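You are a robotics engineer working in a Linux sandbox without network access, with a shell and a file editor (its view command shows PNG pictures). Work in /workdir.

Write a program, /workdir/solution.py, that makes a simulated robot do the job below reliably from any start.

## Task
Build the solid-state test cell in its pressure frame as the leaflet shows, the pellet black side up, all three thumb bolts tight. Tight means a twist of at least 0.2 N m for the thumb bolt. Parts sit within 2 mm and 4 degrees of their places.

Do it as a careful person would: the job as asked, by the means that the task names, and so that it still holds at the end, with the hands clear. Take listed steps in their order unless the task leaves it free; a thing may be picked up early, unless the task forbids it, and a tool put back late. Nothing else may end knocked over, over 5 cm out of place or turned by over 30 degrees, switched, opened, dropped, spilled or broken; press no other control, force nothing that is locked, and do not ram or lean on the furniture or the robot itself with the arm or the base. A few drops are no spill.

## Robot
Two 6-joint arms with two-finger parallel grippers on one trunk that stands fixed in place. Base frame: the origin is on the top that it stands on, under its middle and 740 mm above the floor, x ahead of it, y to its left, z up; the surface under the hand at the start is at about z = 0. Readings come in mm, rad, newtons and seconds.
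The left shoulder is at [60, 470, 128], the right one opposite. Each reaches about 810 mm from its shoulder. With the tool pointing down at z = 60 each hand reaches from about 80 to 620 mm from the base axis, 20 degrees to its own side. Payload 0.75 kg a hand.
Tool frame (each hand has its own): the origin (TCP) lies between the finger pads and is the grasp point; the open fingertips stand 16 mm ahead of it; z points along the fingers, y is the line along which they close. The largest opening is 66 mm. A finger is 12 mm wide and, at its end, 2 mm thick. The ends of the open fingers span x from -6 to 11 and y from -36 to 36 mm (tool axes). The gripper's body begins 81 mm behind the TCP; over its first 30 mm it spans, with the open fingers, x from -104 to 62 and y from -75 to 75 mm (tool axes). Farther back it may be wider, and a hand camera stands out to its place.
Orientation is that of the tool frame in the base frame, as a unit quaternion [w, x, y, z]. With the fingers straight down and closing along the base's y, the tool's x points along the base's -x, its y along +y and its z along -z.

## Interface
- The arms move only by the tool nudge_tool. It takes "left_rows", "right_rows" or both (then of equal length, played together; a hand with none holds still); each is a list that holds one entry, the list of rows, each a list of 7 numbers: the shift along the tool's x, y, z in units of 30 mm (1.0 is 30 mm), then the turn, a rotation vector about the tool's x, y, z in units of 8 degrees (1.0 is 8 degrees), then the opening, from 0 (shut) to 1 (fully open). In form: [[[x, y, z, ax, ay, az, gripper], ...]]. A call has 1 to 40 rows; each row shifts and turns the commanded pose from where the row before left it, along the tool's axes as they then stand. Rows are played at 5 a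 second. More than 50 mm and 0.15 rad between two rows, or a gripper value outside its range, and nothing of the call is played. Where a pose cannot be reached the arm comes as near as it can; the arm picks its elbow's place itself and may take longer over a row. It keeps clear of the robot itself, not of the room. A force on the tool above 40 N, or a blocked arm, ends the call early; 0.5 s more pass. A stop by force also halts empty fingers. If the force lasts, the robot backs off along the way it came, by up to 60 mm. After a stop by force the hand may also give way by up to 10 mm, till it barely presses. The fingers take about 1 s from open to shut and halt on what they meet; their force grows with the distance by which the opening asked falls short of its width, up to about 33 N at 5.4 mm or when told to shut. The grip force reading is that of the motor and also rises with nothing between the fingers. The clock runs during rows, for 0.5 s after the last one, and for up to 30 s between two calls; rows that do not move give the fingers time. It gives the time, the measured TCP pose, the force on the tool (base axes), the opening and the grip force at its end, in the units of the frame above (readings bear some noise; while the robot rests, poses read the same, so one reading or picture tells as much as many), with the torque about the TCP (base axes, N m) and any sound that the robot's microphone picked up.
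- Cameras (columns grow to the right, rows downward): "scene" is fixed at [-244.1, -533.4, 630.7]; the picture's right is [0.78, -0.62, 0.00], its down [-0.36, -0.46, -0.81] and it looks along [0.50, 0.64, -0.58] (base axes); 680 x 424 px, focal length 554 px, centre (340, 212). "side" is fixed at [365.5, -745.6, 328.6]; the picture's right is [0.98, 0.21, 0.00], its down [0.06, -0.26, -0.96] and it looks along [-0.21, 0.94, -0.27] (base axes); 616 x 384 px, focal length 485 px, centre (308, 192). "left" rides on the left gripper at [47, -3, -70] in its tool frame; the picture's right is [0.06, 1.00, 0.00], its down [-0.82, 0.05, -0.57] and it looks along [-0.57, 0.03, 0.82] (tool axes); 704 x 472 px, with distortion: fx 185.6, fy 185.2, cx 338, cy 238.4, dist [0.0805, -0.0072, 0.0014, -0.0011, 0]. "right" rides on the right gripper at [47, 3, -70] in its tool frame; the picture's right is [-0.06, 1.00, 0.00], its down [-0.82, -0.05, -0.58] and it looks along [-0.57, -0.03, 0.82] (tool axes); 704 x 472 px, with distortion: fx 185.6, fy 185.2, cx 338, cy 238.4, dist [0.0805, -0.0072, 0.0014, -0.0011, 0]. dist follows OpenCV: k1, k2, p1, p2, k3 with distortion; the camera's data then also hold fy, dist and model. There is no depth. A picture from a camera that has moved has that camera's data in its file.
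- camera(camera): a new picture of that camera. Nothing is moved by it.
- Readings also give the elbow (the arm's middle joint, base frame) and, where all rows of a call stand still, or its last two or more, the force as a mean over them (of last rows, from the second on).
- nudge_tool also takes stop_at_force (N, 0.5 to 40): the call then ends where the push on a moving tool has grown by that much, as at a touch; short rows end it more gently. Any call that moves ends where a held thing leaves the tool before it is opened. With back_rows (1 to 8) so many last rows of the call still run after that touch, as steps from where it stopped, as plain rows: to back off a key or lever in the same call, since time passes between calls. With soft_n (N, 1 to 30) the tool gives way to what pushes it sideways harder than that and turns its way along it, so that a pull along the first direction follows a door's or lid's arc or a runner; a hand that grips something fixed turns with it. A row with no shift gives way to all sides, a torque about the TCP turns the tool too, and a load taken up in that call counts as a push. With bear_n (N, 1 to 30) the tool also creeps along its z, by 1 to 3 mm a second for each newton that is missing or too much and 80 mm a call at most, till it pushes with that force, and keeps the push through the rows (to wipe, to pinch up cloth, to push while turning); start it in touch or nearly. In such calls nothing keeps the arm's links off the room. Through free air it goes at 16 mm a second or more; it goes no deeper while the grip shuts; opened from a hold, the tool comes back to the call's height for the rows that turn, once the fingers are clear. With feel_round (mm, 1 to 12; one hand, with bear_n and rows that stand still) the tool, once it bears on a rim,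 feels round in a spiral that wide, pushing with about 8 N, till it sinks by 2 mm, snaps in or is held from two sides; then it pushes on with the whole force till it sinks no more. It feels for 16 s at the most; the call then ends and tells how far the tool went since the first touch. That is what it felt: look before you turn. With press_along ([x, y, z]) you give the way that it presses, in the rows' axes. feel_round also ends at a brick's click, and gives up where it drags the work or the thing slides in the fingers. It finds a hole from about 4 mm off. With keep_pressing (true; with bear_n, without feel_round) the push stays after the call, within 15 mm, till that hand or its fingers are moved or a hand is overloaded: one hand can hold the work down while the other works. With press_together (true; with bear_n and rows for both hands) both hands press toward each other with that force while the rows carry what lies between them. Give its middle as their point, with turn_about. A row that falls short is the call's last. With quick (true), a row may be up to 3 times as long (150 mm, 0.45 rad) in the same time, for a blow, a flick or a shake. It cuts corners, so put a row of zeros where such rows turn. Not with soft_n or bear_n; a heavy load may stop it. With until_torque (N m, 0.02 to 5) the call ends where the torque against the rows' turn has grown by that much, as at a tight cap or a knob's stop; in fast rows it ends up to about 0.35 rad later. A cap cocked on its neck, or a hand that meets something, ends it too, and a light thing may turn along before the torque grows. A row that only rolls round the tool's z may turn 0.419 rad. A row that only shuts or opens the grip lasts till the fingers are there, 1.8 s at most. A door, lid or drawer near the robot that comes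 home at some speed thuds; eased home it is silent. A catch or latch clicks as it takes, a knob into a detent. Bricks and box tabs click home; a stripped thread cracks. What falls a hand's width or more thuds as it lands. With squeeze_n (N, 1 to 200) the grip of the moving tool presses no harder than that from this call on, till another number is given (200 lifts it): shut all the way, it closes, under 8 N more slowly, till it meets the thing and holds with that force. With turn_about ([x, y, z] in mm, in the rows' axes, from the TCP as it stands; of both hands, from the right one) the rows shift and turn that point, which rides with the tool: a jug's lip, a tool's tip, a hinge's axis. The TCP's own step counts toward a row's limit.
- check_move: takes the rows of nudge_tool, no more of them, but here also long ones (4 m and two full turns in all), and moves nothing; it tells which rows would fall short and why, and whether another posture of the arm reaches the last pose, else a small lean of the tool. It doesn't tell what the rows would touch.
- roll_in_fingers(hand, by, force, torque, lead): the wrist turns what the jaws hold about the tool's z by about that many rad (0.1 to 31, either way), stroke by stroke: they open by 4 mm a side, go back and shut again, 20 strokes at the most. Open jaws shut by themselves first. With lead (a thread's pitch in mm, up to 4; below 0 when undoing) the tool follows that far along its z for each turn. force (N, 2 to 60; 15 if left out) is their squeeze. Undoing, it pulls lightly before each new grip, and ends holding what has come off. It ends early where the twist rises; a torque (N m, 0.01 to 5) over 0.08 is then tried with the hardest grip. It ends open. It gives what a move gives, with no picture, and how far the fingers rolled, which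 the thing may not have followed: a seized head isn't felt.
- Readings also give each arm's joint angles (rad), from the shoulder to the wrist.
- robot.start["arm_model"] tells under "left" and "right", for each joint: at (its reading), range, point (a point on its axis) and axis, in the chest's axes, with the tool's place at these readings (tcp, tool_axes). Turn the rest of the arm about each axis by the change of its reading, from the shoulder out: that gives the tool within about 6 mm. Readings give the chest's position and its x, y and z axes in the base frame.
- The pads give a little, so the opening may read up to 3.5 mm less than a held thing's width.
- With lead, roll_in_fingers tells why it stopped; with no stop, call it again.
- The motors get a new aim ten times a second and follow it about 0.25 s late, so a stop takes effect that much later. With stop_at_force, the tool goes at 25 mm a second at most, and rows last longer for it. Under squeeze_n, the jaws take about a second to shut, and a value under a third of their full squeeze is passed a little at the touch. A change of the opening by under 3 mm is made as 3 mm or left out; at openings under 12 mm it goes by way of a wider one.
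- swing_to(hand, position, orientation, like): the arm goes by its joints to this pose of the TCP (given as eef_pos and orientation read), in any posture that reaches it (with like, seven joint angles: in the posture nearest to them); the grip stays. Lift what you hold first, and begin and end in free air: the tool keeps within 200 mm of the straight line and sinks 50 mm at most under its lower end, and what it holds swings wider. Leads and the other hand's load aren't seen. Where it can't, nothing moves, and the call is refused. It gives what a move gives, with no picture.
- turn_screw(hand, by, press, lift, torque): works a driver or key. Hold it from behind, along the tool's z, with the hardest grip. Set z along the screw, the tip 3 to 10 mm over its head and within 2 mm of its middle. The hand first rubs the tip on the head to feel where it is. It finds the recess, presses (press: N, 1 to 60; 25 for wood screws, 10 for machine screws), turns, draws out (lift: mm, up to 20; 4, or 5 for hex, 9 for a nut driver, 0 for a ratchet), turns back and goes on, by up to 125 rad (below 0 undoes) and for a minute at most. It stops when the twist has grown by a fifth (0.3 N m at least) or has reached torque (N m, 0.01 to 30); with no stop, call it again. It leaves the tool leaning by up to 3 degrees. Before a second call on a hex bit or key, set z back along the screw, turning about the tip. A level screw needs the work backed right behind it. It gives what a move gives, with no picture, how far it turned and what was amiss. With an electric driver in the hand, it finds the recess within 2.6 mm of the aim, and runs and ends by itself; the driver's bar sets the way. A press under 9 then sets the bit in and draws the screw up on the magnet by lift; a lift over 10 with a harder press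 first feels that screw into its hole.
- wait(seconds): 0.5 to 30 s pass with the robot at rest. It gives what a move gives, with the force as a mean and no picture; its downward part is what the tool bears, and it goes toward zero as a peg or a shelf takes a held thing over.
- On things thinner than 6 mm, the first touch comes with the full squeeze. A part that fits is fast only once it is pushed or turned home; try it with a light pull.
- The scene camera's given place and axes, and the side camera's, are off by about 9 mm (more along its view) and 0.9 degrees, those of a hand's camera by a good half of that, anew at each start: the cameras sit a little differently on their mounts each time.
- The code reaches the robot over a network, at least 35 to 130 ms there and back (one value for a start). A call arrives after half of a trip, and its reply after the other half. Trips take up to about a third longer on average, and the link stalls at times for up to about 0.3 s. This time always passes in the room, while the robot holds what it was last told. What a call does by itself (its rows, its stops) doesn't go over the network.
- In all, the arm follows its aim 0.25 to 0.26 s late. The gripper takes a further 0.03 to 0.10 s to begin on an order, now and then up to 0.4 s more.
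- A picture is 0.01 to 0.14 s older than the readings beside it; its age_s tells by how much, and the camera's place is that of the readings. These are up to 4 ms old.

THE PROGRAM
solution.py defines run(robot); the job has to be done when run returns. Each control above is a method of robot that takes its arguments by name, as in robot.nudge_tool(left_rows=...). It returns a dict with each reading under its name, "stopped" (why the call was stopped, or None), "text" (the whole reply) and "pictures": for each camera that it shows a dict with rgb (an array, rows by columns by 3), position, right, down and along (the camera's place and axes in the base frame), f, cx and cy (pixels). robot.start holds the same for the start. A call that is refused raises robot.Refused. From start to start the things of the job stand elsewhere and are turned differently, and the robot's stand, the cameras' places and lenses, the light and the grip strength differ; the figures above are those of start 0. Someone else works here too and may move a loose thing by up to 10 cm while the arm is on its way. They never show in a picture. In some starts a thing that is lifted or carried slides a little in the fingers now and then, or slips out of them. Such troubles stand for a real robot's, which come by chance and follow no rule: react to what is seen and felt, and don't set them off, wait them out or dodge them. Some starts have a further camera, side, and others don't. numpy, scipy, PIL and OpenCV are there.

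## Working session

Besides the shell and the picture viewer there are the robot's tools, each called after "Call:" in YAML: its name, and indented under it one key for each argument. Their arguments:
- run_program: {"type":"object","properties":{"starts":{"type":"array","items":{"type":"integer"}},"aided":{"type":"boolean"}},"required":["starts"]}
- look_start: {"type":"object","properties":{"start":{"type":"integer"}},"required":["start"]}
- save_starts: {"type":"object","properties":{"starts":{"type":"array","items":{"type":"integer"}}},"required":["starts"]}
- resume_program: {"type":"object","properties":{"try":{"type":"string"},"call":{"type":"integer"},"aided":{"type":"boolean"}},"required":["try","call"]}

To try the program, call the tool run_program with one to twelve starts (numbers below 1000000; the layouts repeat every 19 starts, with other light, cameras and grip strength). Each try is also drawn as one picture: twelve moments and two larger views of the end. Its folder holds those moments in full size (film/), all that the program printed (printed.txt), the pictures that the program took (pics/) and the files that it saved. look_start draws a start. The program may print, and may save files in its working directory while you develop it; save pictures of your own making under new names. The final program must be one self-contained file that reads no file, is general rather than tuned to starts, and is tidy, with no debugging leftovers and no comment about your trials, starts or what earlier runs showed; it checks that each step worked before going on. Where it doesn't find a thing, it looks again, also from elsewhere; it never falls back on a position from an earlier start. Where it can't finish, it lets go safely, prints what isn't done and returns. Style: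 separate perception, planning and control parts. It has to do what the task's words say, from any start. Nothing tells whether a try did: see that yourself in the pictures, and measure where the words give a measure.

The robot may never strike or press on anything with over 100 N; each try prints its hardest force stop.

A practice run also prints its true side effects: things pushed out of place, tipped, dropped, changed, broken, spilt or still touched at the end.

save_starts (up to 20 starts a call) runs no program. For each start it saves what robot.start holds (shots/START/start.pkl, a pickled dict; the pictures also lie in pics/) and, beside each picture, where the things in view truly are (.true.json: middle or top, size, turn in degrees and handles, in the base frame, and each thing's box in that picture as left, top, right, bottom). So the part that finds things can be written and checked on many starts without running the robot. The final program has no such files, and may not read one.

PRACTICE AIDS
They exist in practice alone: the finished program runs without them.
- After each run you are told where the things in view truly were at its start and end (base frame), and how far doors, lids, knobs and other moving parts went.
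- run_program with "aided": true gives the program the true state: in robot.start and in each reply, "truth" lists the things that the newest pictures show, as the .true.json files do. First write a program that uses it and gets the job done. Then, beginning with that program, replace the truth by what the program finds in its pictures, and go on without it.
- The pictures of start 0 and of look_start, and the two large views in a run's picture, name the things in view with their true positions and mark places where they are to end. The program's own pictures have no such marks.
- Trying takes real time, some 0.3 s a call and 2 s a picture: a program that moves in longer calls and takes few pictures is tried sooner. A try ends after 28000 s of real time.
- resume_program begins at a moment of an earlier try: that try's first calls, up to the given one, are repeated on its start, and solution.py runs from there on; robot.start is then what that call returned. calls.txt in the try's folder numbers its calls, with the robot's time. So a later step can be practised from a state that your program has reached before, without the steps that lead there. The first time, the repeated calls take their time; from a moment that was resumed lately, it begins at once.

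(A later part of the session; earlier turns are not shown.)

View /workdir/tmp/a.png

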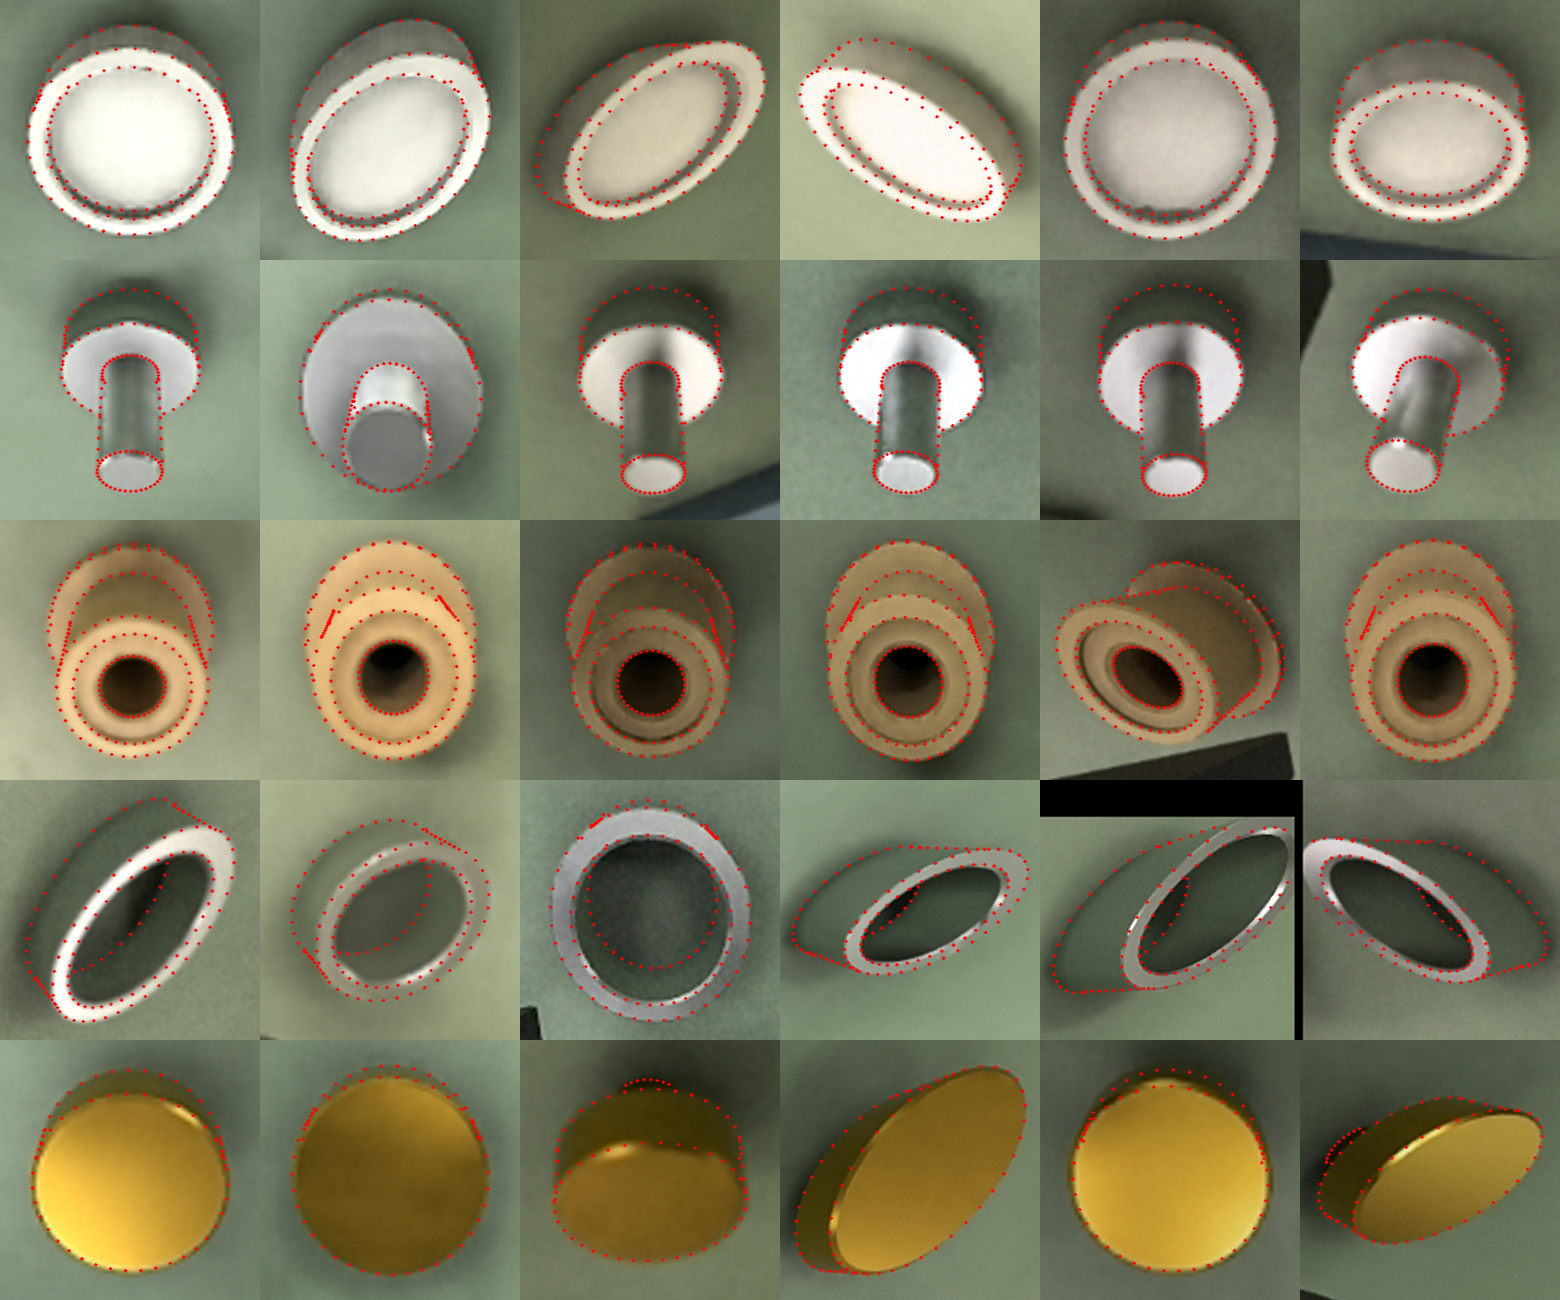

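View /workdir/tmp/b.png

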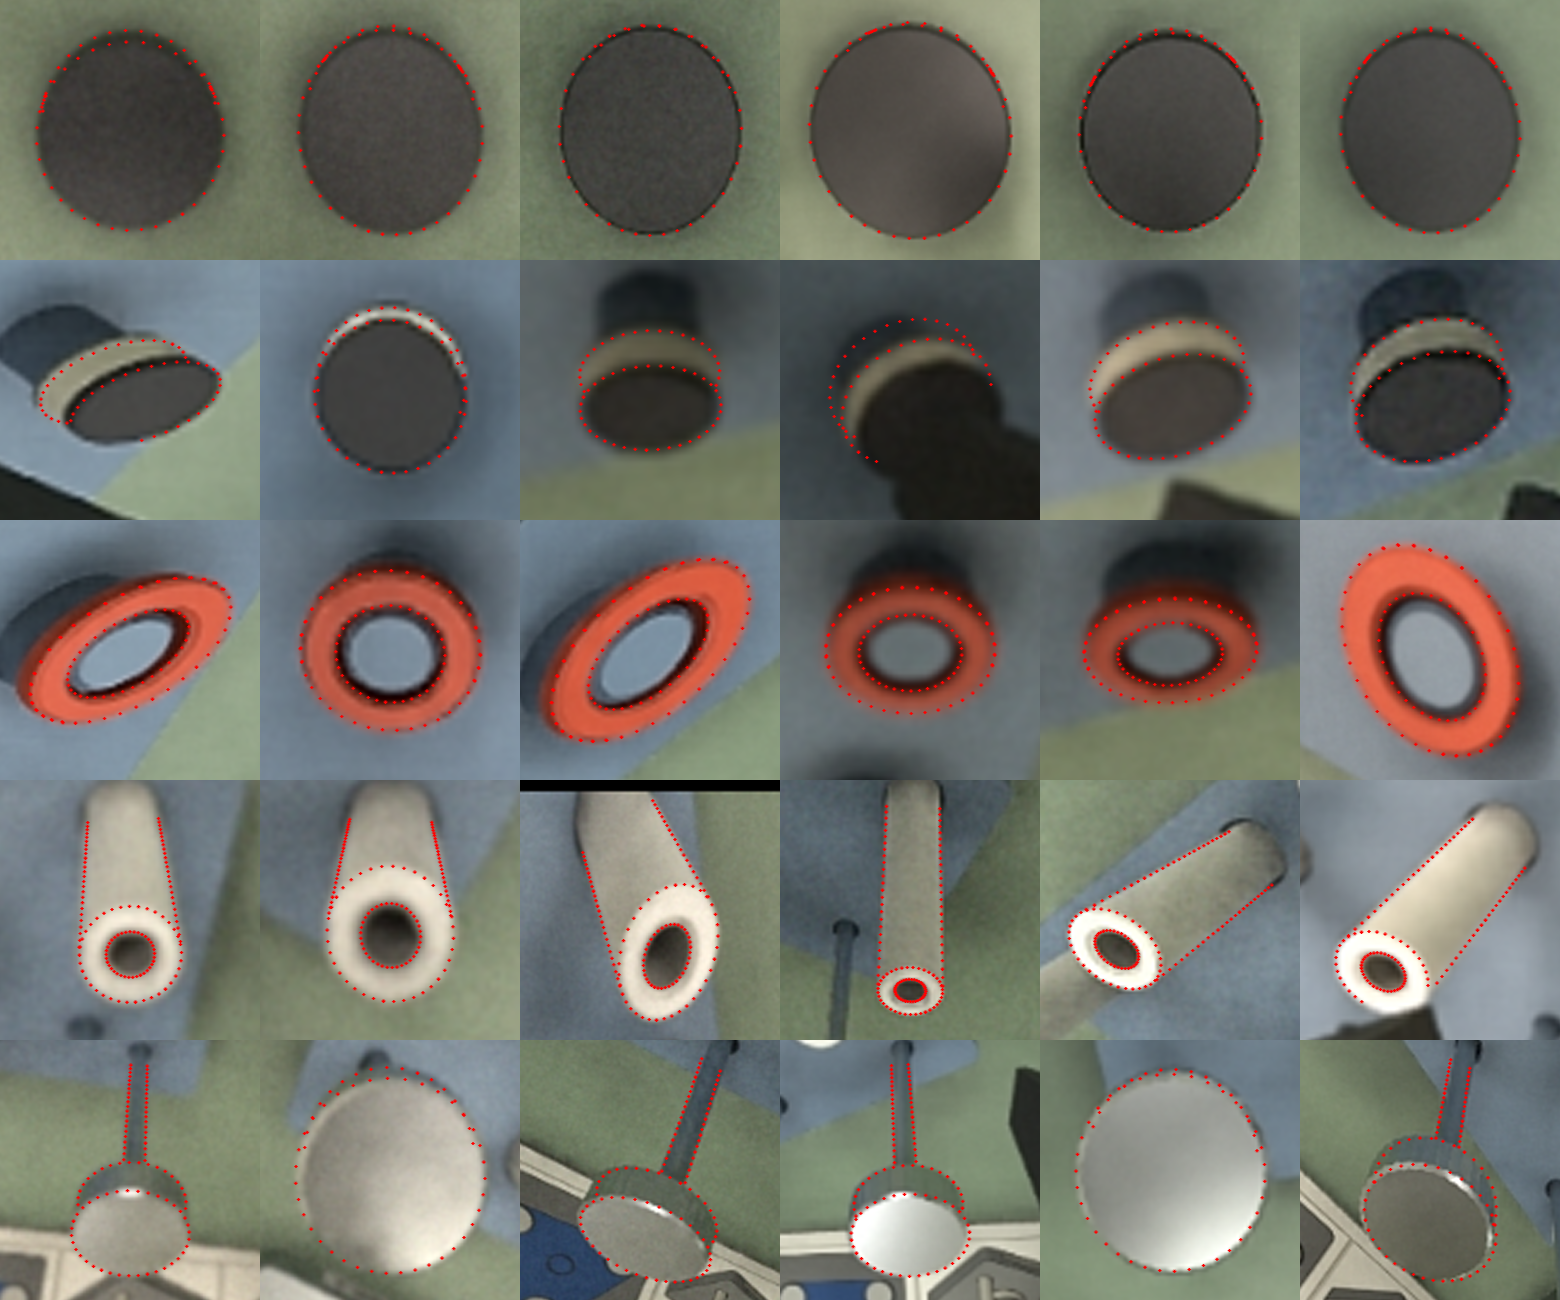

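```bash
cd /workdir; ls; ls src dev runs; wc -l src/*
```

```text
dev
pics
runs
shots
solution.py
src
start0
tmp
dev:
an1.py
an10.py
an11.py
an12.py
an13.py
an14.py
an15.py
an16.py
an17.py
an18.py
an19.py
an2.py
an20.py
an2b.py
an3.py
an4.py
an5.py
an6.py
an7.py
an8.py
an9.py
base_lib.py
data.py
e1.py
e10.py
e11.py
e12.py
e2.py
e3.py
e4.py
e5.py
e6.py
e7.py
e8.py
e9.py
fit0.py
geo.py
lay.py
load.py
truth.py

runs:
002_start16
003_start0
004_start0
005_start0
006_start0
006_start6
006_start8
007_start0
007_start6
007_start8
008_start4
010_start4
011_start0
011_start10
011_start14
011_start16
011_start5
011_start7
012_start0
013_start0
013_start5
013_start7
014_start5
015_start5
016_start5
017_start5
018_start5

src:
10_geometry.py
20_kinematics.py
30_picture.py
40_shapes.py
50_calibration.py
   93 src/10_geometry.py
   79 src/20_kinematics.py
  162 src/30_picture.py
  130 src/40_shapes.py
   83 src/50_calibration.py
  547 total
```

```bash
cd /workdir; cat src/10_geometry.py src/20_kinematics.py
```

```text
import numpy as np
import cv2
from scipy.optimize import least_squares
from scipy.spatial.transform import Rotation

DEG = np.pi / 180
UP = np.array([0.0, 0.0, 1.0])


# =====================================================================
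# Geometry
# =====================================================================

def rotation(vector):
    return cv2.Rodrigues(np.asarray(vector, float))[0]


def rotation_vector(matrix):
    return Rotation.from_matrix(matrix).as_rotvec()


def rot_z(angle):
    c, s = np.cos(angle), np.sin(angle)
    return np.array([[c, -s, 0.0], [s, c, 0.0], [0.0, 0.0, 1.0]])


def rot_y(angle):
    c, s = np.cos(angle), np.sin(angle)
    return np.array([[c, 0.0, s], [0.0, 1.0, 0.0], [-s, 0.0, c]])


def wrap(angle, period=2 * np.pi):
    return (angle + period / 2) % period - period / 2


def heading(angle):
    return np.array([np.cos(angle), np.sin(angle), 0.0])


def unit(vectors):
    return vectors / (np.linalg.norm(vectors, axis=-1, keepdims=True) + 1e-12)


def at_height(point, z):
    return np.array([point[0], point[1], z], float)


def apart(a, b):
    """Distance in plan view."""
    return float(np.hypot(a[0] - b[0], a[1] - b[1]))


def tool_axes(yaw, lean=0.0):
    """The tool pointing down, its camera side facing away from yaw, its tips leaning toward yaw."""
    return rot_z(yaw) @ rot_y(np.pi - lean)


class Pose:
    """A rigid placement: position p and axes R (as columns)."""

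    def __init__(self, p, R=None):
        self.p = np.array(p, float)
        self.R = np.eye(3) if R is None else R

    def __matmul__(self, other):
        return Pose(self.p + self.R @ other.p, self.R @ other.R)

    def inverse(self):
        return Pose(-self.R.T @ self.p, self.R.T)

    def apply(self, points):
        return np.asarray(points, float) @ self.R.T + self.p

    def local(self, points):
        return (np.asarray(points, float) - self.p) @ self.R

    def shifted(self, shift):
        return Pose(self.p + shift, self.R)

    def varied(self, change):
        """Shifted by change[:3] and turned in place by change[3:], both in the outer axes."""
        return Pose(self.p + change[:3], rotation(change[3:]) @ self.R)

    def change_to(self, other):
        return np.r_[other.p - self.p, rotation_vector(other.R @ self.R.T)]

    @property
    def yaw(self):
        return float(np.arctan2(self.R[1, 0], self.R[0, 0]))

    @property
    def tilt(self):
        return float(np.arccos(min(abs(self.R[2, 2]), 1.0)))


# =====================================================================
# Arm model
# =====================================================================

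JOINTS = [0, 1, 3, 4, 5, 6]                 # the moving entries of the seven joint readings
TICK = 2 * np.pi / 4096                     # one encoder step
TURN_INWARD, TURN_OUTWARD = 76.0 * DEG, 64.0 * DEG   # beyond these the arm meets its own base


class Kinematics:
    """Closed-form model of one arm. Angles turn about z, y, y, z, y, z from the shoulder out."""

    def __init__(self, model, chest):
        at, axes, points = (np.array(model[key])[JOINTS] for key in ("at", "axis", "point"))
        self.signs, frame, frames = np.ones(6), np.eye(3), []
        for i, turn in enumerate((rot_z, rot_y, rot_y, rot_z, rot_y, rot_z)):
            self.signs[i] = np.sign(axes[i] @ frame[:, 2 if turn is rot_z else 1])
            frame = frame @ turn(self.signs[i] * at[i])
            frames.append(frame)
        self.shoulder = points[1] + chest
        self.upper = frames[1].T @ (points[2] - points[1]) * [1, 0, 1]
        self.fore = np.linalg.norm(points[4] - points[2])
        self.hand = np.linalg.norm(np.array(model["tcp"]) - points[4])
        limits = np.sort(np.array(model["range"])[JOINTS] * self.signs[:, None], axis=1)
        limits[0] = (-TURN_INWARD, TURN_OUTWARD) if self.shoulder[1] > 0 else (-TURN_OUTWARD, TURN_INWARD)
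        self.low, self.high = limits.T

    def chain(self, a):
        """Elbow, wrist centre, the six joint axes and the tool's pose."""
        plane = rot_z(a[0])
        fore = plane @ rot_y(a[1] + a[2])
        rolled = fore @ rot_z(a[3])
        tool = rolled @ rot_y(a[4]) @ rot_z(a[5])
        elbow = self.shoulder + plane @ rot_y(a[1]) @ self.upper
        wrist = elbow + self.fore * fore[:, 2]
        axes = np.array([UP, plane[:, 1], plane[:, 1], fore[:, 2], rolled[:, 1], tool[:, 2]])
        return elbow, wrist, axes, Pose(wrist + self.hand * tool[:, 2], tool)

    def forward(self, a):
        return self.chain(a)[3]

    def jacobian(self, a, point):
        """Shift of a point carried by the tool, and the tool's turn, for each joint."""
        elbow, wrist, axes, _ = self.chain(a)
        pivots = np.array([self.shoulder, self.shoulder, elbow, wrist, wrist, wrist])
        return np.vstack([np.cross(axes, point - pivots).T, axes.T])

    def weight_torque(self, a):
        """Torque of the arm's own weight about each joint, in N m."""
        elbow, wrist, axes, tool = self.chain(a)
        masses = ((1, 0.8, 0.3 * self.shoulder + 0.7 * elbow), (2, 0.75, 0.4 * elbow + 0.6 * wrist),
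                  (5, 0.75, tool.apply([-8.0, 0.0, -115.0])))
        pivots = np.array([self.shoulder, self.shoulder, elbow, wrist, wrist, wrist])
        torque = np.zeros(6)
        for link, mass, centre in masses:
            arm = centre - pivots[:link + 1]
            torque[:link + 1] += 9.81e-3 * mass * (axes[:link + 1, 1] * arm[:, 0] - axes[:link + 1, 0] * arm[:, 1])
        return torque

    def inverse(self, pose):
        """Joint angles with the elbow up, or None where the arm is too short."""
        x, y, z = pose.p - self.hand * pose.R[:, 2] - self.shoulder
        reach, upper = np.sqrt(x * x + y * y + z * z), np.hypot(self.upper[0], self.upper[2])
        bend = (reach ** 2 - upper ** 2 - self.fore ** 2) / (2 * upper * self.fore)
        if abs(bend) > 0.985:
            return None
        bend, kink = np.arccos(bend), np.arctan2(self.upper[0], self.upper[2])
        rise = np.arctan2(self.fore * np.sin(bend), upper + self.fore * np.cos(bend))
        a0, a1, a2 = np.arctan2(y, x), np.arctan2(np.hypot(x, y), z) - rise - kink, bend + kink
        M = rot_y(a1 + a2).T @ rot_z(a0).T @ pose.R
        return np.array([a0, a1, a2, np.arctan2(M[1, 2], M[0, 2]), np.arccos(np.clip(M[2, 2], -1, 1)),
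                         np.arctan2(M[2, 1], -M[2, 0])])

    def allows(self, a, margin=0.0):
        """Within the joint ranges and clear of the straight wrist."""
        slack = margin + np.array([0.0, 0.03, 0.03, 0.05, 0.05, 0.05])
        return a is not None and a[4] > 0.3 and bool(np.all(a >= self.low + slack) and np.all(a <= self.high - slack))
```

```bash
cd /workdir; cat src/30_picture.py src/40_shapes.py src/50_calibration.py
```

```text
# =====================================================================
# Perception: pictures and the fitting of outlines
# =====================================================================

EDGE_COLOURS = np.array([[0.333, 0.333, 0.333], [-1.6, 1.6, 0.0], [0.6, 0.6, -1.2]], np.float32)

# Corners of the finger on the +y side, from its pad's plane, in tool axes.
FINGER_HULL = np.array([[-1.8, 0.0, 16.0], [7.3, 0.0, 16.0], [8.0, 1.3, 16.0], [-22.0, 5.5, -42.0], [22.0, 5.5, -42.0],
                        [-22.0, 30.0, -42.0], [22.0, 30.0, -42.0], [-22.0, 7.0, -66.0], [22.0, 7.0, -66.0],
                        [-22.0, 30.0, -66.0], [22.0, 30.0, -66.0]])


def camera_pose(data):
    axes = np.array([data["right"], data["down"], data["along"]], float).T
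    return Pose(data["position"], Rotation.from_matrix(axes).as_matrix())


class Picture:
    """A hand camera's picture, with the best known pose of the tool and of the camera on it."""

    def __init__(self, data, angles, tool, mount, opening):
        self.rgb = data["rgb"]
        self.size = np.array(self.rgb.shape[1::-1])
        self.focal = np.array([data["f"], data["fy"]], float)
        self.centre = np.array([data["cx"], data["cy"]], float)
        self.distortion = np.array(data["dist"], float)
        self.angles, self.tool, self.mount, self.opening = angles, tool, mount, opening
        self.colours = self.rgb.astype(np.float32) @ EDGE_COLOURS.T
        self.colours[:, :, 0] = cv2.GaussianBlur(self.colours[:, :, 0], (0, 0), 0.5)
        self.colours[:, :, 1:] = cv2.GaussianBlur(self.colours[:, :, 1:], (0, 0), 0.9)
        self.masked = np.zeros(self.rgb.shape[:2], np.uint8)

    @property
    def camera(self):
        return self.tool @ self.mount

    def pixels(self, local):
        """Pixels of points given in the camera's axes; far outside for points out of view."""
        flat = local[..., :2] / np.maximum(local[..., 2:], 1e-3)
        x, y = flat[..., :1], flat[..., 1:]
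        r2 = np.minimum(x * x + y * y, 6.0)
        k1, k2, p1, p2, _ = self.distortion
        skew = np.concatenate([2 * p1 * x * y + p2 * (r2 + 2 * x * x), p1 * (r2 + 2 * y * y) + 2 * p2 * x * y], -1)
        bent = flat * (1 + k1 * r2 + k2 * r2 * r2) + np.where(r2 < 6.0, skew, 0.0)
        return np.clip(bent * self.focal + self.centre, -5000, 5000)

    def project(self, points):
        return self.pixels(self.camera.local(points))

    def mask_fingers(self):
        self.masked[:] = 0
        for side in (1, -1):
            corners = (FINGER_HULL + [0, self.opening / 2, 0]) * [1, side, 1]
            share = np.linspace(0, 1, 7)[:, None, None, None]
            local = self.mount.local((corners[:, None] * share + corners[None] * (1 - share)).reshape(-1, 3))
            outline = self.pixels(local[local[:, 2] > 5]).astype(np.int32)
            cv2.fillConvexPoly(self.masked, cv2.convexHull(outline), 1)
        self.masked = cv2.dilate(self.masked, np.ones((5, 5), np.uint8))

    def shows(self, pixels):
        inside = np.all((pixels > 3) & (pixels < self.size - 4), axis=-1)
        index = np.where(inside[..., None], pixels + 0.5, 0).astype(int)
        return inside & (self.masked[index[..., 1], index[..., 0]] == 0)

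    def normals(self, points, tangents):
        pixels = self.project(points)
        return pixels, unit(self.project(points + 0.1 * tangents) - pixels)[..., ::-1] * [1, -1]

    def nearest_edges(self, pixels, normals, reach):
        """For each pixel, the offset along its normal to a strong edge nearby, and that edge's worth."""
        steps = np.arange(-reach - 1, reach + 1.01, 0.5)
        line = pixels[:, None] + steps[None, :, None] * normals[:, None]
        profile = sum(cv2.remap(self.colours, (line + side * normals[:, None, ::-1] * [1, -1]).astype(np.float32),
                                None, cv2.INTER_CUBIC, borderMode=cv2.BORDER_REPLICATE) for side in (-1, 0, 1)) / 3
        slope = np.linalg.norm(profile[:, 2:] - profile[:, :-2], axis=2)
        slope /= 0.5 * profile[:, :, 0].mean(axis=1, keepdims=True) + 40
        before, here, after = slope[:, :-2], slope[:, 1:-1], slope[:, 2:]
        offsets = steps[2:-2] + np.clip(0.25 * (before - after) / np.minimum(before - 2 * here + after, -1e-9), -1, 1)
        strength = np.where((here >= before) & (here > after), here, 0.0)
        best = (np.minimum(strength, 0.3) * np.exp(-(offsets / reach) ** 2)).argmax(axis=1)
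        rows = np.arange(len(best))
        return offsets[rows, best], np.clip((strength[rows, best] - 0.03) / 0.08, 0, 1)

    def best_shifts(self, pixels, normals, reach, count=1):
        """The pixel shifts at which an outline lies best on the picture's edges."""
        low = np.maximum(pixels.min(axis=0).astype(int) - reach - 6, 0)
        high = np.minimum(pixels.max(axis=0).astype(int) + reach + 7, self.size)
        window = np.s_[low[1]:high[1], low[0]:high[0]]
        soft = cv2.GaussianBlur(self.colours[window], (0, 0), 0.9)
        scale = (self.masked[window] == 0)[:, :, None] / (4 * soft[:, :, :1] + 320)
        gx, gy = cv2.Sobel(soft, -1, 1, 0) * scale, cv2.Sobel(soft, -1, 0, 1) * scale
        xx, xy, yy = (np.pad((a * b).sum(axis=2), reach + 1) for a, b in ((gx, gx), (gx, gy), (gy, gy)))
        score = np.zeros((2 * reach + 1, 2 * reach + 1), np.float32)
        for (u, v), (nx, ny) in zip(np.round(pixels).astype(int) - low + 1, normals):
            near = np.s_[v:v + 2 * reach + 1, u:u + 2 * reach + 1]
            across = np.abs(nx * nx * xx[near] + 2 * nx * ny * xy[near] + ny * ny * yy[near])
            along = np.abs(xx[near] + yy[near] - across)
            score += np.clip(np.sqrt(across) - np.sqrt(along), -0.02, 0.07)
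        rows, columns = np.nonzero(score == cv2.dilate(score, np.ones((5, 5), np.uint8)))
        order = np.argsort(-score[rows, columns])[:count]
        return np.c_[columns[order], rows[order]] - reach


class Fit:
    """A pose found in a picture. support: the share of the expected outline that lies on edges."""

    def __init__(self, pose, support=0.0, points=0, information=None):
        self.pose, self.support, self.points, self.information = pose, support, points, information


def visible_outline(picture, shape, pose, blockers=()):
    eye = picture.camera.p
    points, tangents = shape.outline(pose.local(eye))
    points, tangents = pose.apply(points), tangents @ pose.R.T
    seen = picture.shows(picture.project(points))
    for other, place in blockers:
        seen &= ~other.hides(place.local(points), place.local(eye), -1.0)
    return points[seen], tangents[seen]


def refine_pose(picture, shape, start, expected, doubt, blockers, reaches):
    """Draws an outline onto the nearby edges. doubt: covariance of the pose about the expected one."""
    pose, prior = start, np.linalg.inv(doubt)
    for reach in reaches:
        points, tangents = visible_outline(picture, shape, pose, blockers)
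        if len(points) < 8:
            return Fit(pose)
        pixels, normals = picture.normals(points, tangents)
        offsets, worth = picture.nearest_edges(pixels, normals, reach)
        edges, own = pixels + normals * offsets[:, None], pose.local(points)
        slopes = np.stack([((picture.project(points + 0.1 * axis) - pixels) * normals).sum(axis=1) / 0.1
                           for axis in np.eye(3)], axis=1)
        jacobian = np.c_[slopes, np.cross(points - pose.p, slopes)]
        for round_ in range(4):
            errors = ((picture.project(pose.apply(own)) - edges) * normals).sum(axis=1)
            weights = worth / (1 + (errors / max(0.8, 0.6 * reach * 0.7 ** round_)) ** 2) ** 2 / 0.6 ** 2
            information = jacobian.T @ (jacobian * weights[:, None])
            pull = jacobian.T @ (weights * errors) + prior @ expected.change_to(pose)
            pose = pose.varied(-np.linalg.solve(information + prior, pull))
    agreed = float((worth * np.exp(-(errors / 0.9) ** 4)).sum())
    return Fit(pose, agreed / len(points), len(points), information)


def fit_pose(picture, shape, expected, doubt, search=0.0, blockers=(), tries=3):
    """Finds a shape within about search mm of where it is expected."""
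    doubt = np.diag(np.square(doubt)) if np.ndim(doubt) == 1 else doubt
    points, tangents = visible_outline(picture, shape, expected, blockers)
    if len(points) < 8:
        return Fit(expected)
    if not search:
        return refine_pose(picture, shape, expected, expected, doubt, blockers, (3, 2, 2))
    pixels, normals = picture.normals(points, tangents)
    middle = points.mean(axis=0)
    slopes = np.array([picture.project(middle + axis) - picture.project(middle) for axis in np.eye(3)]).T
    spread = doubt[:3, :3] @ slopes.T @ np.linalg.inv(slopes @ doubt[:3, :3] @ slopes.T + 1e-3 * np.eye(2))
    reach = int(np.clip(search * np.abs(slopes).max(), 3, 60))
    fits = [refine_pose(picture, shape, expected.shifted(spread @ shift), expected, doubt, blockers,
                        (6, 4, 3, 2, 2) if shape.radius > 40 else (3, 2, 2))
            for shift in picture.best_shifts(pixels, normals, reach, tries)]
    return max(fits, key=lambda fit: fit.support * min(1.0, fit.points / (0.7 * len(points))))


# =====================================================================
# Perception: shapes of the parts (mm; each stands on its origin)
# =====================================================================

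def circle(radius, z, centre=(0.0, 0.0), spacing=2.0):
    count = max(16, int(2 * np.pi * radius / spacing))
    angles = np.arange(count) * 2 * np.pi / count
    out = np.c_[np.cos(angles), np.sin(angles), np.zeros(count)]
    return at_height(centre, z) + radius * out, np.cross(UP, out)


def segment(a, b, spacing=2.0):
    a, b = np.array(a, float), np.array(b, float)
    count = max(1, int(np.linalg.norm(b - a) / spacing))
    return a + (b - a) * ((np.arange(count) + 0.5) / count)[:, None], np.tile(unit(b - a), (count, 1))


def joined(curves):
    return np.vstack([c[0] for c in curves]), np.vstack([c[1] for c in curves])


def sight_lines(points, eye, low, high):
    """Ends of the stretch of each line of sight that runs between two heights, and whether there is one."""
    rise = eye[2] - points[:, 2]
    rise = np.where(np.abs(rise) < 1e-6, 1e-6, rise)
    shares = np.sort(np.clip((np.array([[low], [high]]) - points[:, 2]) / rise, 0, 1), axis=0)
    first, last = (points[:, :2] + (eye - points)[:, :2] * share[:, None] for share in shares)
    return first, last, shares[1] > shares[0] + 1e-9


class Turned:
    """A round part made of tubes (inner radius, outer radius, bottom, top), with rims (radius, z) that show."""

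    def __init__(self, tubes, rims, flanks=()):
        self.tubes, self.flanks = tubes, flanks
        self.radius = max(tube[1] for tube in tubes)
        self.height = max(tube[3] for tube in tubes)
        self.rims = joined([circle(radius, z, spacing=min(2.0, radius / 5)) for radius, z in rims])

    def outline(self, eye):
        curves = [self.rims]
        for radius, low, high in self.flanks:
            if np.hypot(eye[0], eye[1]) > radius + 3:
                half = np.arccos(radius / np.hypot(eye[0], eye[1]))
                for side in (half, -half):
                    foot = radius * heading(np.arctan2(eye[1], eye[0]) + side)
                    curves.append(segment(at_height(foot, low), at_height(foot, high), 2.5))
        points, tangents = joined(curves)
        seen = ~self.hides(points, eye, 0.7)
        return points[seen], tangents[seen]

    def hides(self, points, eye, slack):
        hidden = np.zeros(len(points), bool)
        for inner, outer, low, high in self.tubes:
            first, last, passes = sight_lines(points, eye, low + 0.1 * slack, high - 0.1 * slack)
            way = last - first
            share = np.clip(-(first * way).sum(axis=1) / ((way * way).sum(axis=1) + 1e-9), 0, 1)
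            nearest = np.linalg.norm(first + way * share[:, None], axis=1)
            farthest = np.maximum(np.linalg.norm(first, axis=1), np.linalg.norm(last, axis=1))
            hidden |= passes & (nearest < outer - slack) & ((farthest > inner + slack) | (inner == 0))
        return hidden


class Slab:
    """A convex plate with rounded corners, known by the outline of its top and by marks on it."""

    def __init__(self, corners, rounding, height, marks=(), knob=None):
        self.corners, self.rounding, self.height, self.knob = np.array(corners, float), rounding, height, knob
        self.radius = np.linalg.norm(self.corners, axis=1).max() + rounding
        ways = unit(np.roll(self.corners, -1, axis=0) - self.corners)
        self.outward = ways[:, ::-1] * [1, -1]
        curves = list(marks)
        for i, corner in enumerate(self.corners):
            out, before = self.outward[i], self.outward[i - 1]
            following = self.corners[(i + 1) % len(ways)]
            curves.append(segment(at_height(corner + rounding * out, height),
                                  at_height(following + rounding * out, height), 3.0))
            points, tangents = circle(rounding, height, corner, 3.0)
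            arc = unit(points[:, :2] - corner) @ unit(out + before) > out @ unit(out + before)
            curves.append((points[arc], tangents[arc]))
        self.edges = joined(curves)

    def outline(self, eye):
        if self.knob is None:
            return self.edges
        points, tangents = joined([self.edges, self.knob.outline(eye)])
        seen = ~self.knob.hides(points, eye, 0.7)
        return points[seen], tangents[seen]

    def distance(self, flat):
        """Plan-view distance of points from the plate's edge; negative inside."""
        from_corners = flat[:, None] - self.corners
        inside = (from_corners * self.outward).sum(axis=2).max(axis=1)
        ways = np.roll(self.corners, -1, axis=0) - self.corners
        share = np.clip((from_corners * ways).sum(axis=2) / (ways * ways).sum(axis=1), 0, 1)
        outside = np.linalg.norm(from_corners - share[:, :, None] * ways, axis=2).min(axis=1)
        return np.where(inside < 0, inside, outside) - self.rounding

    def hides(self, points, eye, slack):
        first, last, passes = sight_lines(points, eye, 0.0, self.height)
        return passes & (np.minimum(self.distance(first), self.distance(last)) < -slack)


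def rectangle(length, width, rounding):
    x, y = length / 2 - rounding, width / 2 - rounding
    return [(x, -y), (x, y), (-x, y), (-x, -y)]


BOLT_PLACES = [45.0 * heading(angle * DEG) for angle in (90, 210, 330)]
BASE_TOP = 21.0
BASE = Slab(rectangle(124.0, 124.0, 8.0), 8.0, BASE_TOP)


class Fingertips:
    """The edges of both fingertips that the hand's own camera sees, in tool axes."""

    radius = 60.0
    EDGES = np.array([[[15.5, 18.16, -22.0], [7.97, 1.32, 16.05]],
                      [[7.22, 0.19, 15.76], [-1.81, 0.07, 15.57]],
                      [[-1.74, 0.02, 15.98], [-15.53, 3.83, -22.0]]])

    def __init__(self, opening):
        self.opening = opening

    def outline(self, eye):
        curves = [segment(*((edge + [0, self.opening / 2, 0]) * [1, side, 1]), 1.0)
                  for edge in self.EDGES for side in (1, -1)]
        return joined([(points[1:-1], tangents[1:-1]) for points, tangents in curves])


# =====================================================================
# Perception: where the tool and its camera truly are
# =====================================================================

class Calibration:
    """One arm's hidden errors: joint offsets, bending under weight, and the camera's seat on the hand."""

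    DOUBT = np.r_[np.full(6, 0.03), 0.002, 0.002, 0.02, 0.02, np.full(3, 5.0), np.full(3, 0.01)]
    USUAL_TORQUE = np.array([0.0, 6.0, 3.4, 0.0, 0.0, 0.0])

    def __init__(self, kinematics, nominal_mount):
        self.kinematics, self.nominal_mount = kinematics, nominal_mount
        self.values = np.zeros(len(self.DOUBT))
        self.finger_sightings, self.base_sightings = [], []

    def deflection(self, a):
        load = self.kinematics.weight_torque(a) - self.USUAL_TORQUE
        return self.values[:6] + np.r_[0.0, self.values[6:10], 0.0] * load

    def tool(self, a):
        return self.kinematics.forward(a + self.deflection(a))

    def angles_for(self, pose):
        """The joint readings at which the tool truly has this pose, or None."""
        a = self.kinematics.inverse(pose)
        return None if a is None else a - self.deflection(a - self.values[:6])

    @property
    def mount(self):
        return self.nominal_mount.varied(self.values[10:])

    def note_fingers(self, picture, fit):
        turn = np.kron(np.eye(2), picture.tool.R)
        doubt = np.linalg.inv(turn.T @ fit.information @ turn) * 4 + np.diag(np.square([0.15] * 3 + [0.002] * 3))
        self.finger_sightings.append((picture.camera.inverse() @ fit.pose, np.linalg.cholesky(np.linalg.inv(doubt)).T))

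    def note_base(self, picture, fit):
        doubt = np.linalg.inv(fit.information + 1e-6 * np.eye(6)) + reading_doubt(picture, fit.pose.p)
        self.base_sightings.append((picture.angles, picture.camera.inverse() @ fit.pose,
                                    np.linalg.cholesky(np.linalg.inv(doubt)).T))

    def misfits(self, base):
        mount = self.mount
        parts = [weight @ Pose(np.zeros(3)).change_to(mount @ seen) for seen, weight in self.finger_sightings]
        parts += [weight @ base.change_to(self.tool(a) @ mount @ seen) for a, seen, weight in self.base_sightings]
        return [part / (1 + part @ part / 30) ** 0.25 for part in parts] + [self.values / self.DOUBT]


def reading_doubt(picture, point, shift=0.35, turn=0.002):
    """Covariance of a thing's pose that comes from the unknown rest of the camera's own pose."""
    carry = np.eye(6)
    carry[:3, 3:] = np.cross(np.eye(3), point - picture.camera.p).T
    return carry @ np.diag(np.square([shift] * 3 + [turn] * 3)) @ carry.T


def calibrate(calibrations, base):
    """Fits both arms' errors and the base's place on the table to all sightings; returns that place."""
    count = len(Calibration.DOUBT)

    def misfits(x):
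        moved = base.varied(np.array([x[0], x[1], 0, 0, 0, x[2]]))
        parts = [x[:3] / [50.0, 50.0, 1.0]]
        for i, calibration in enumerate(calibrations):
            calibration.values = x[3 + i * count:3 + (i + 1) * count]
            parts += calibration.misfits(moved)
        return np.concatenate(parts)

    x = np.concatenate([np.zeros(3)] + [c.values for c in calibrations])
    scale = np.concatenate([[5.0, 5.0, 0.02]] + [c.DOUBT for c in calibrations])
    x = least_squares(misfits, x, x_scale=scale, max_nfev=8).x
    misfits(x)
    return base.varied(np.array([x[0], x[1], 0, 0, 0, x[2]]))


def find_fingertips(picture):
    shape, doubt = Fingertips(picture.opening), [6.0] * 3 + [0.012] * 3
    picture.masked[:] = 0
    fits = [fit_pose(picture, shape, picture.tool.shifted(depth * picture.camera.R[:, 2]), doubt, 16.0, tries=2)
            for depth in (-12, -6, 0, 6, 12)]
    picture.mask_fingers()
    return max(fits, key=lambda fit: fit.support)
```

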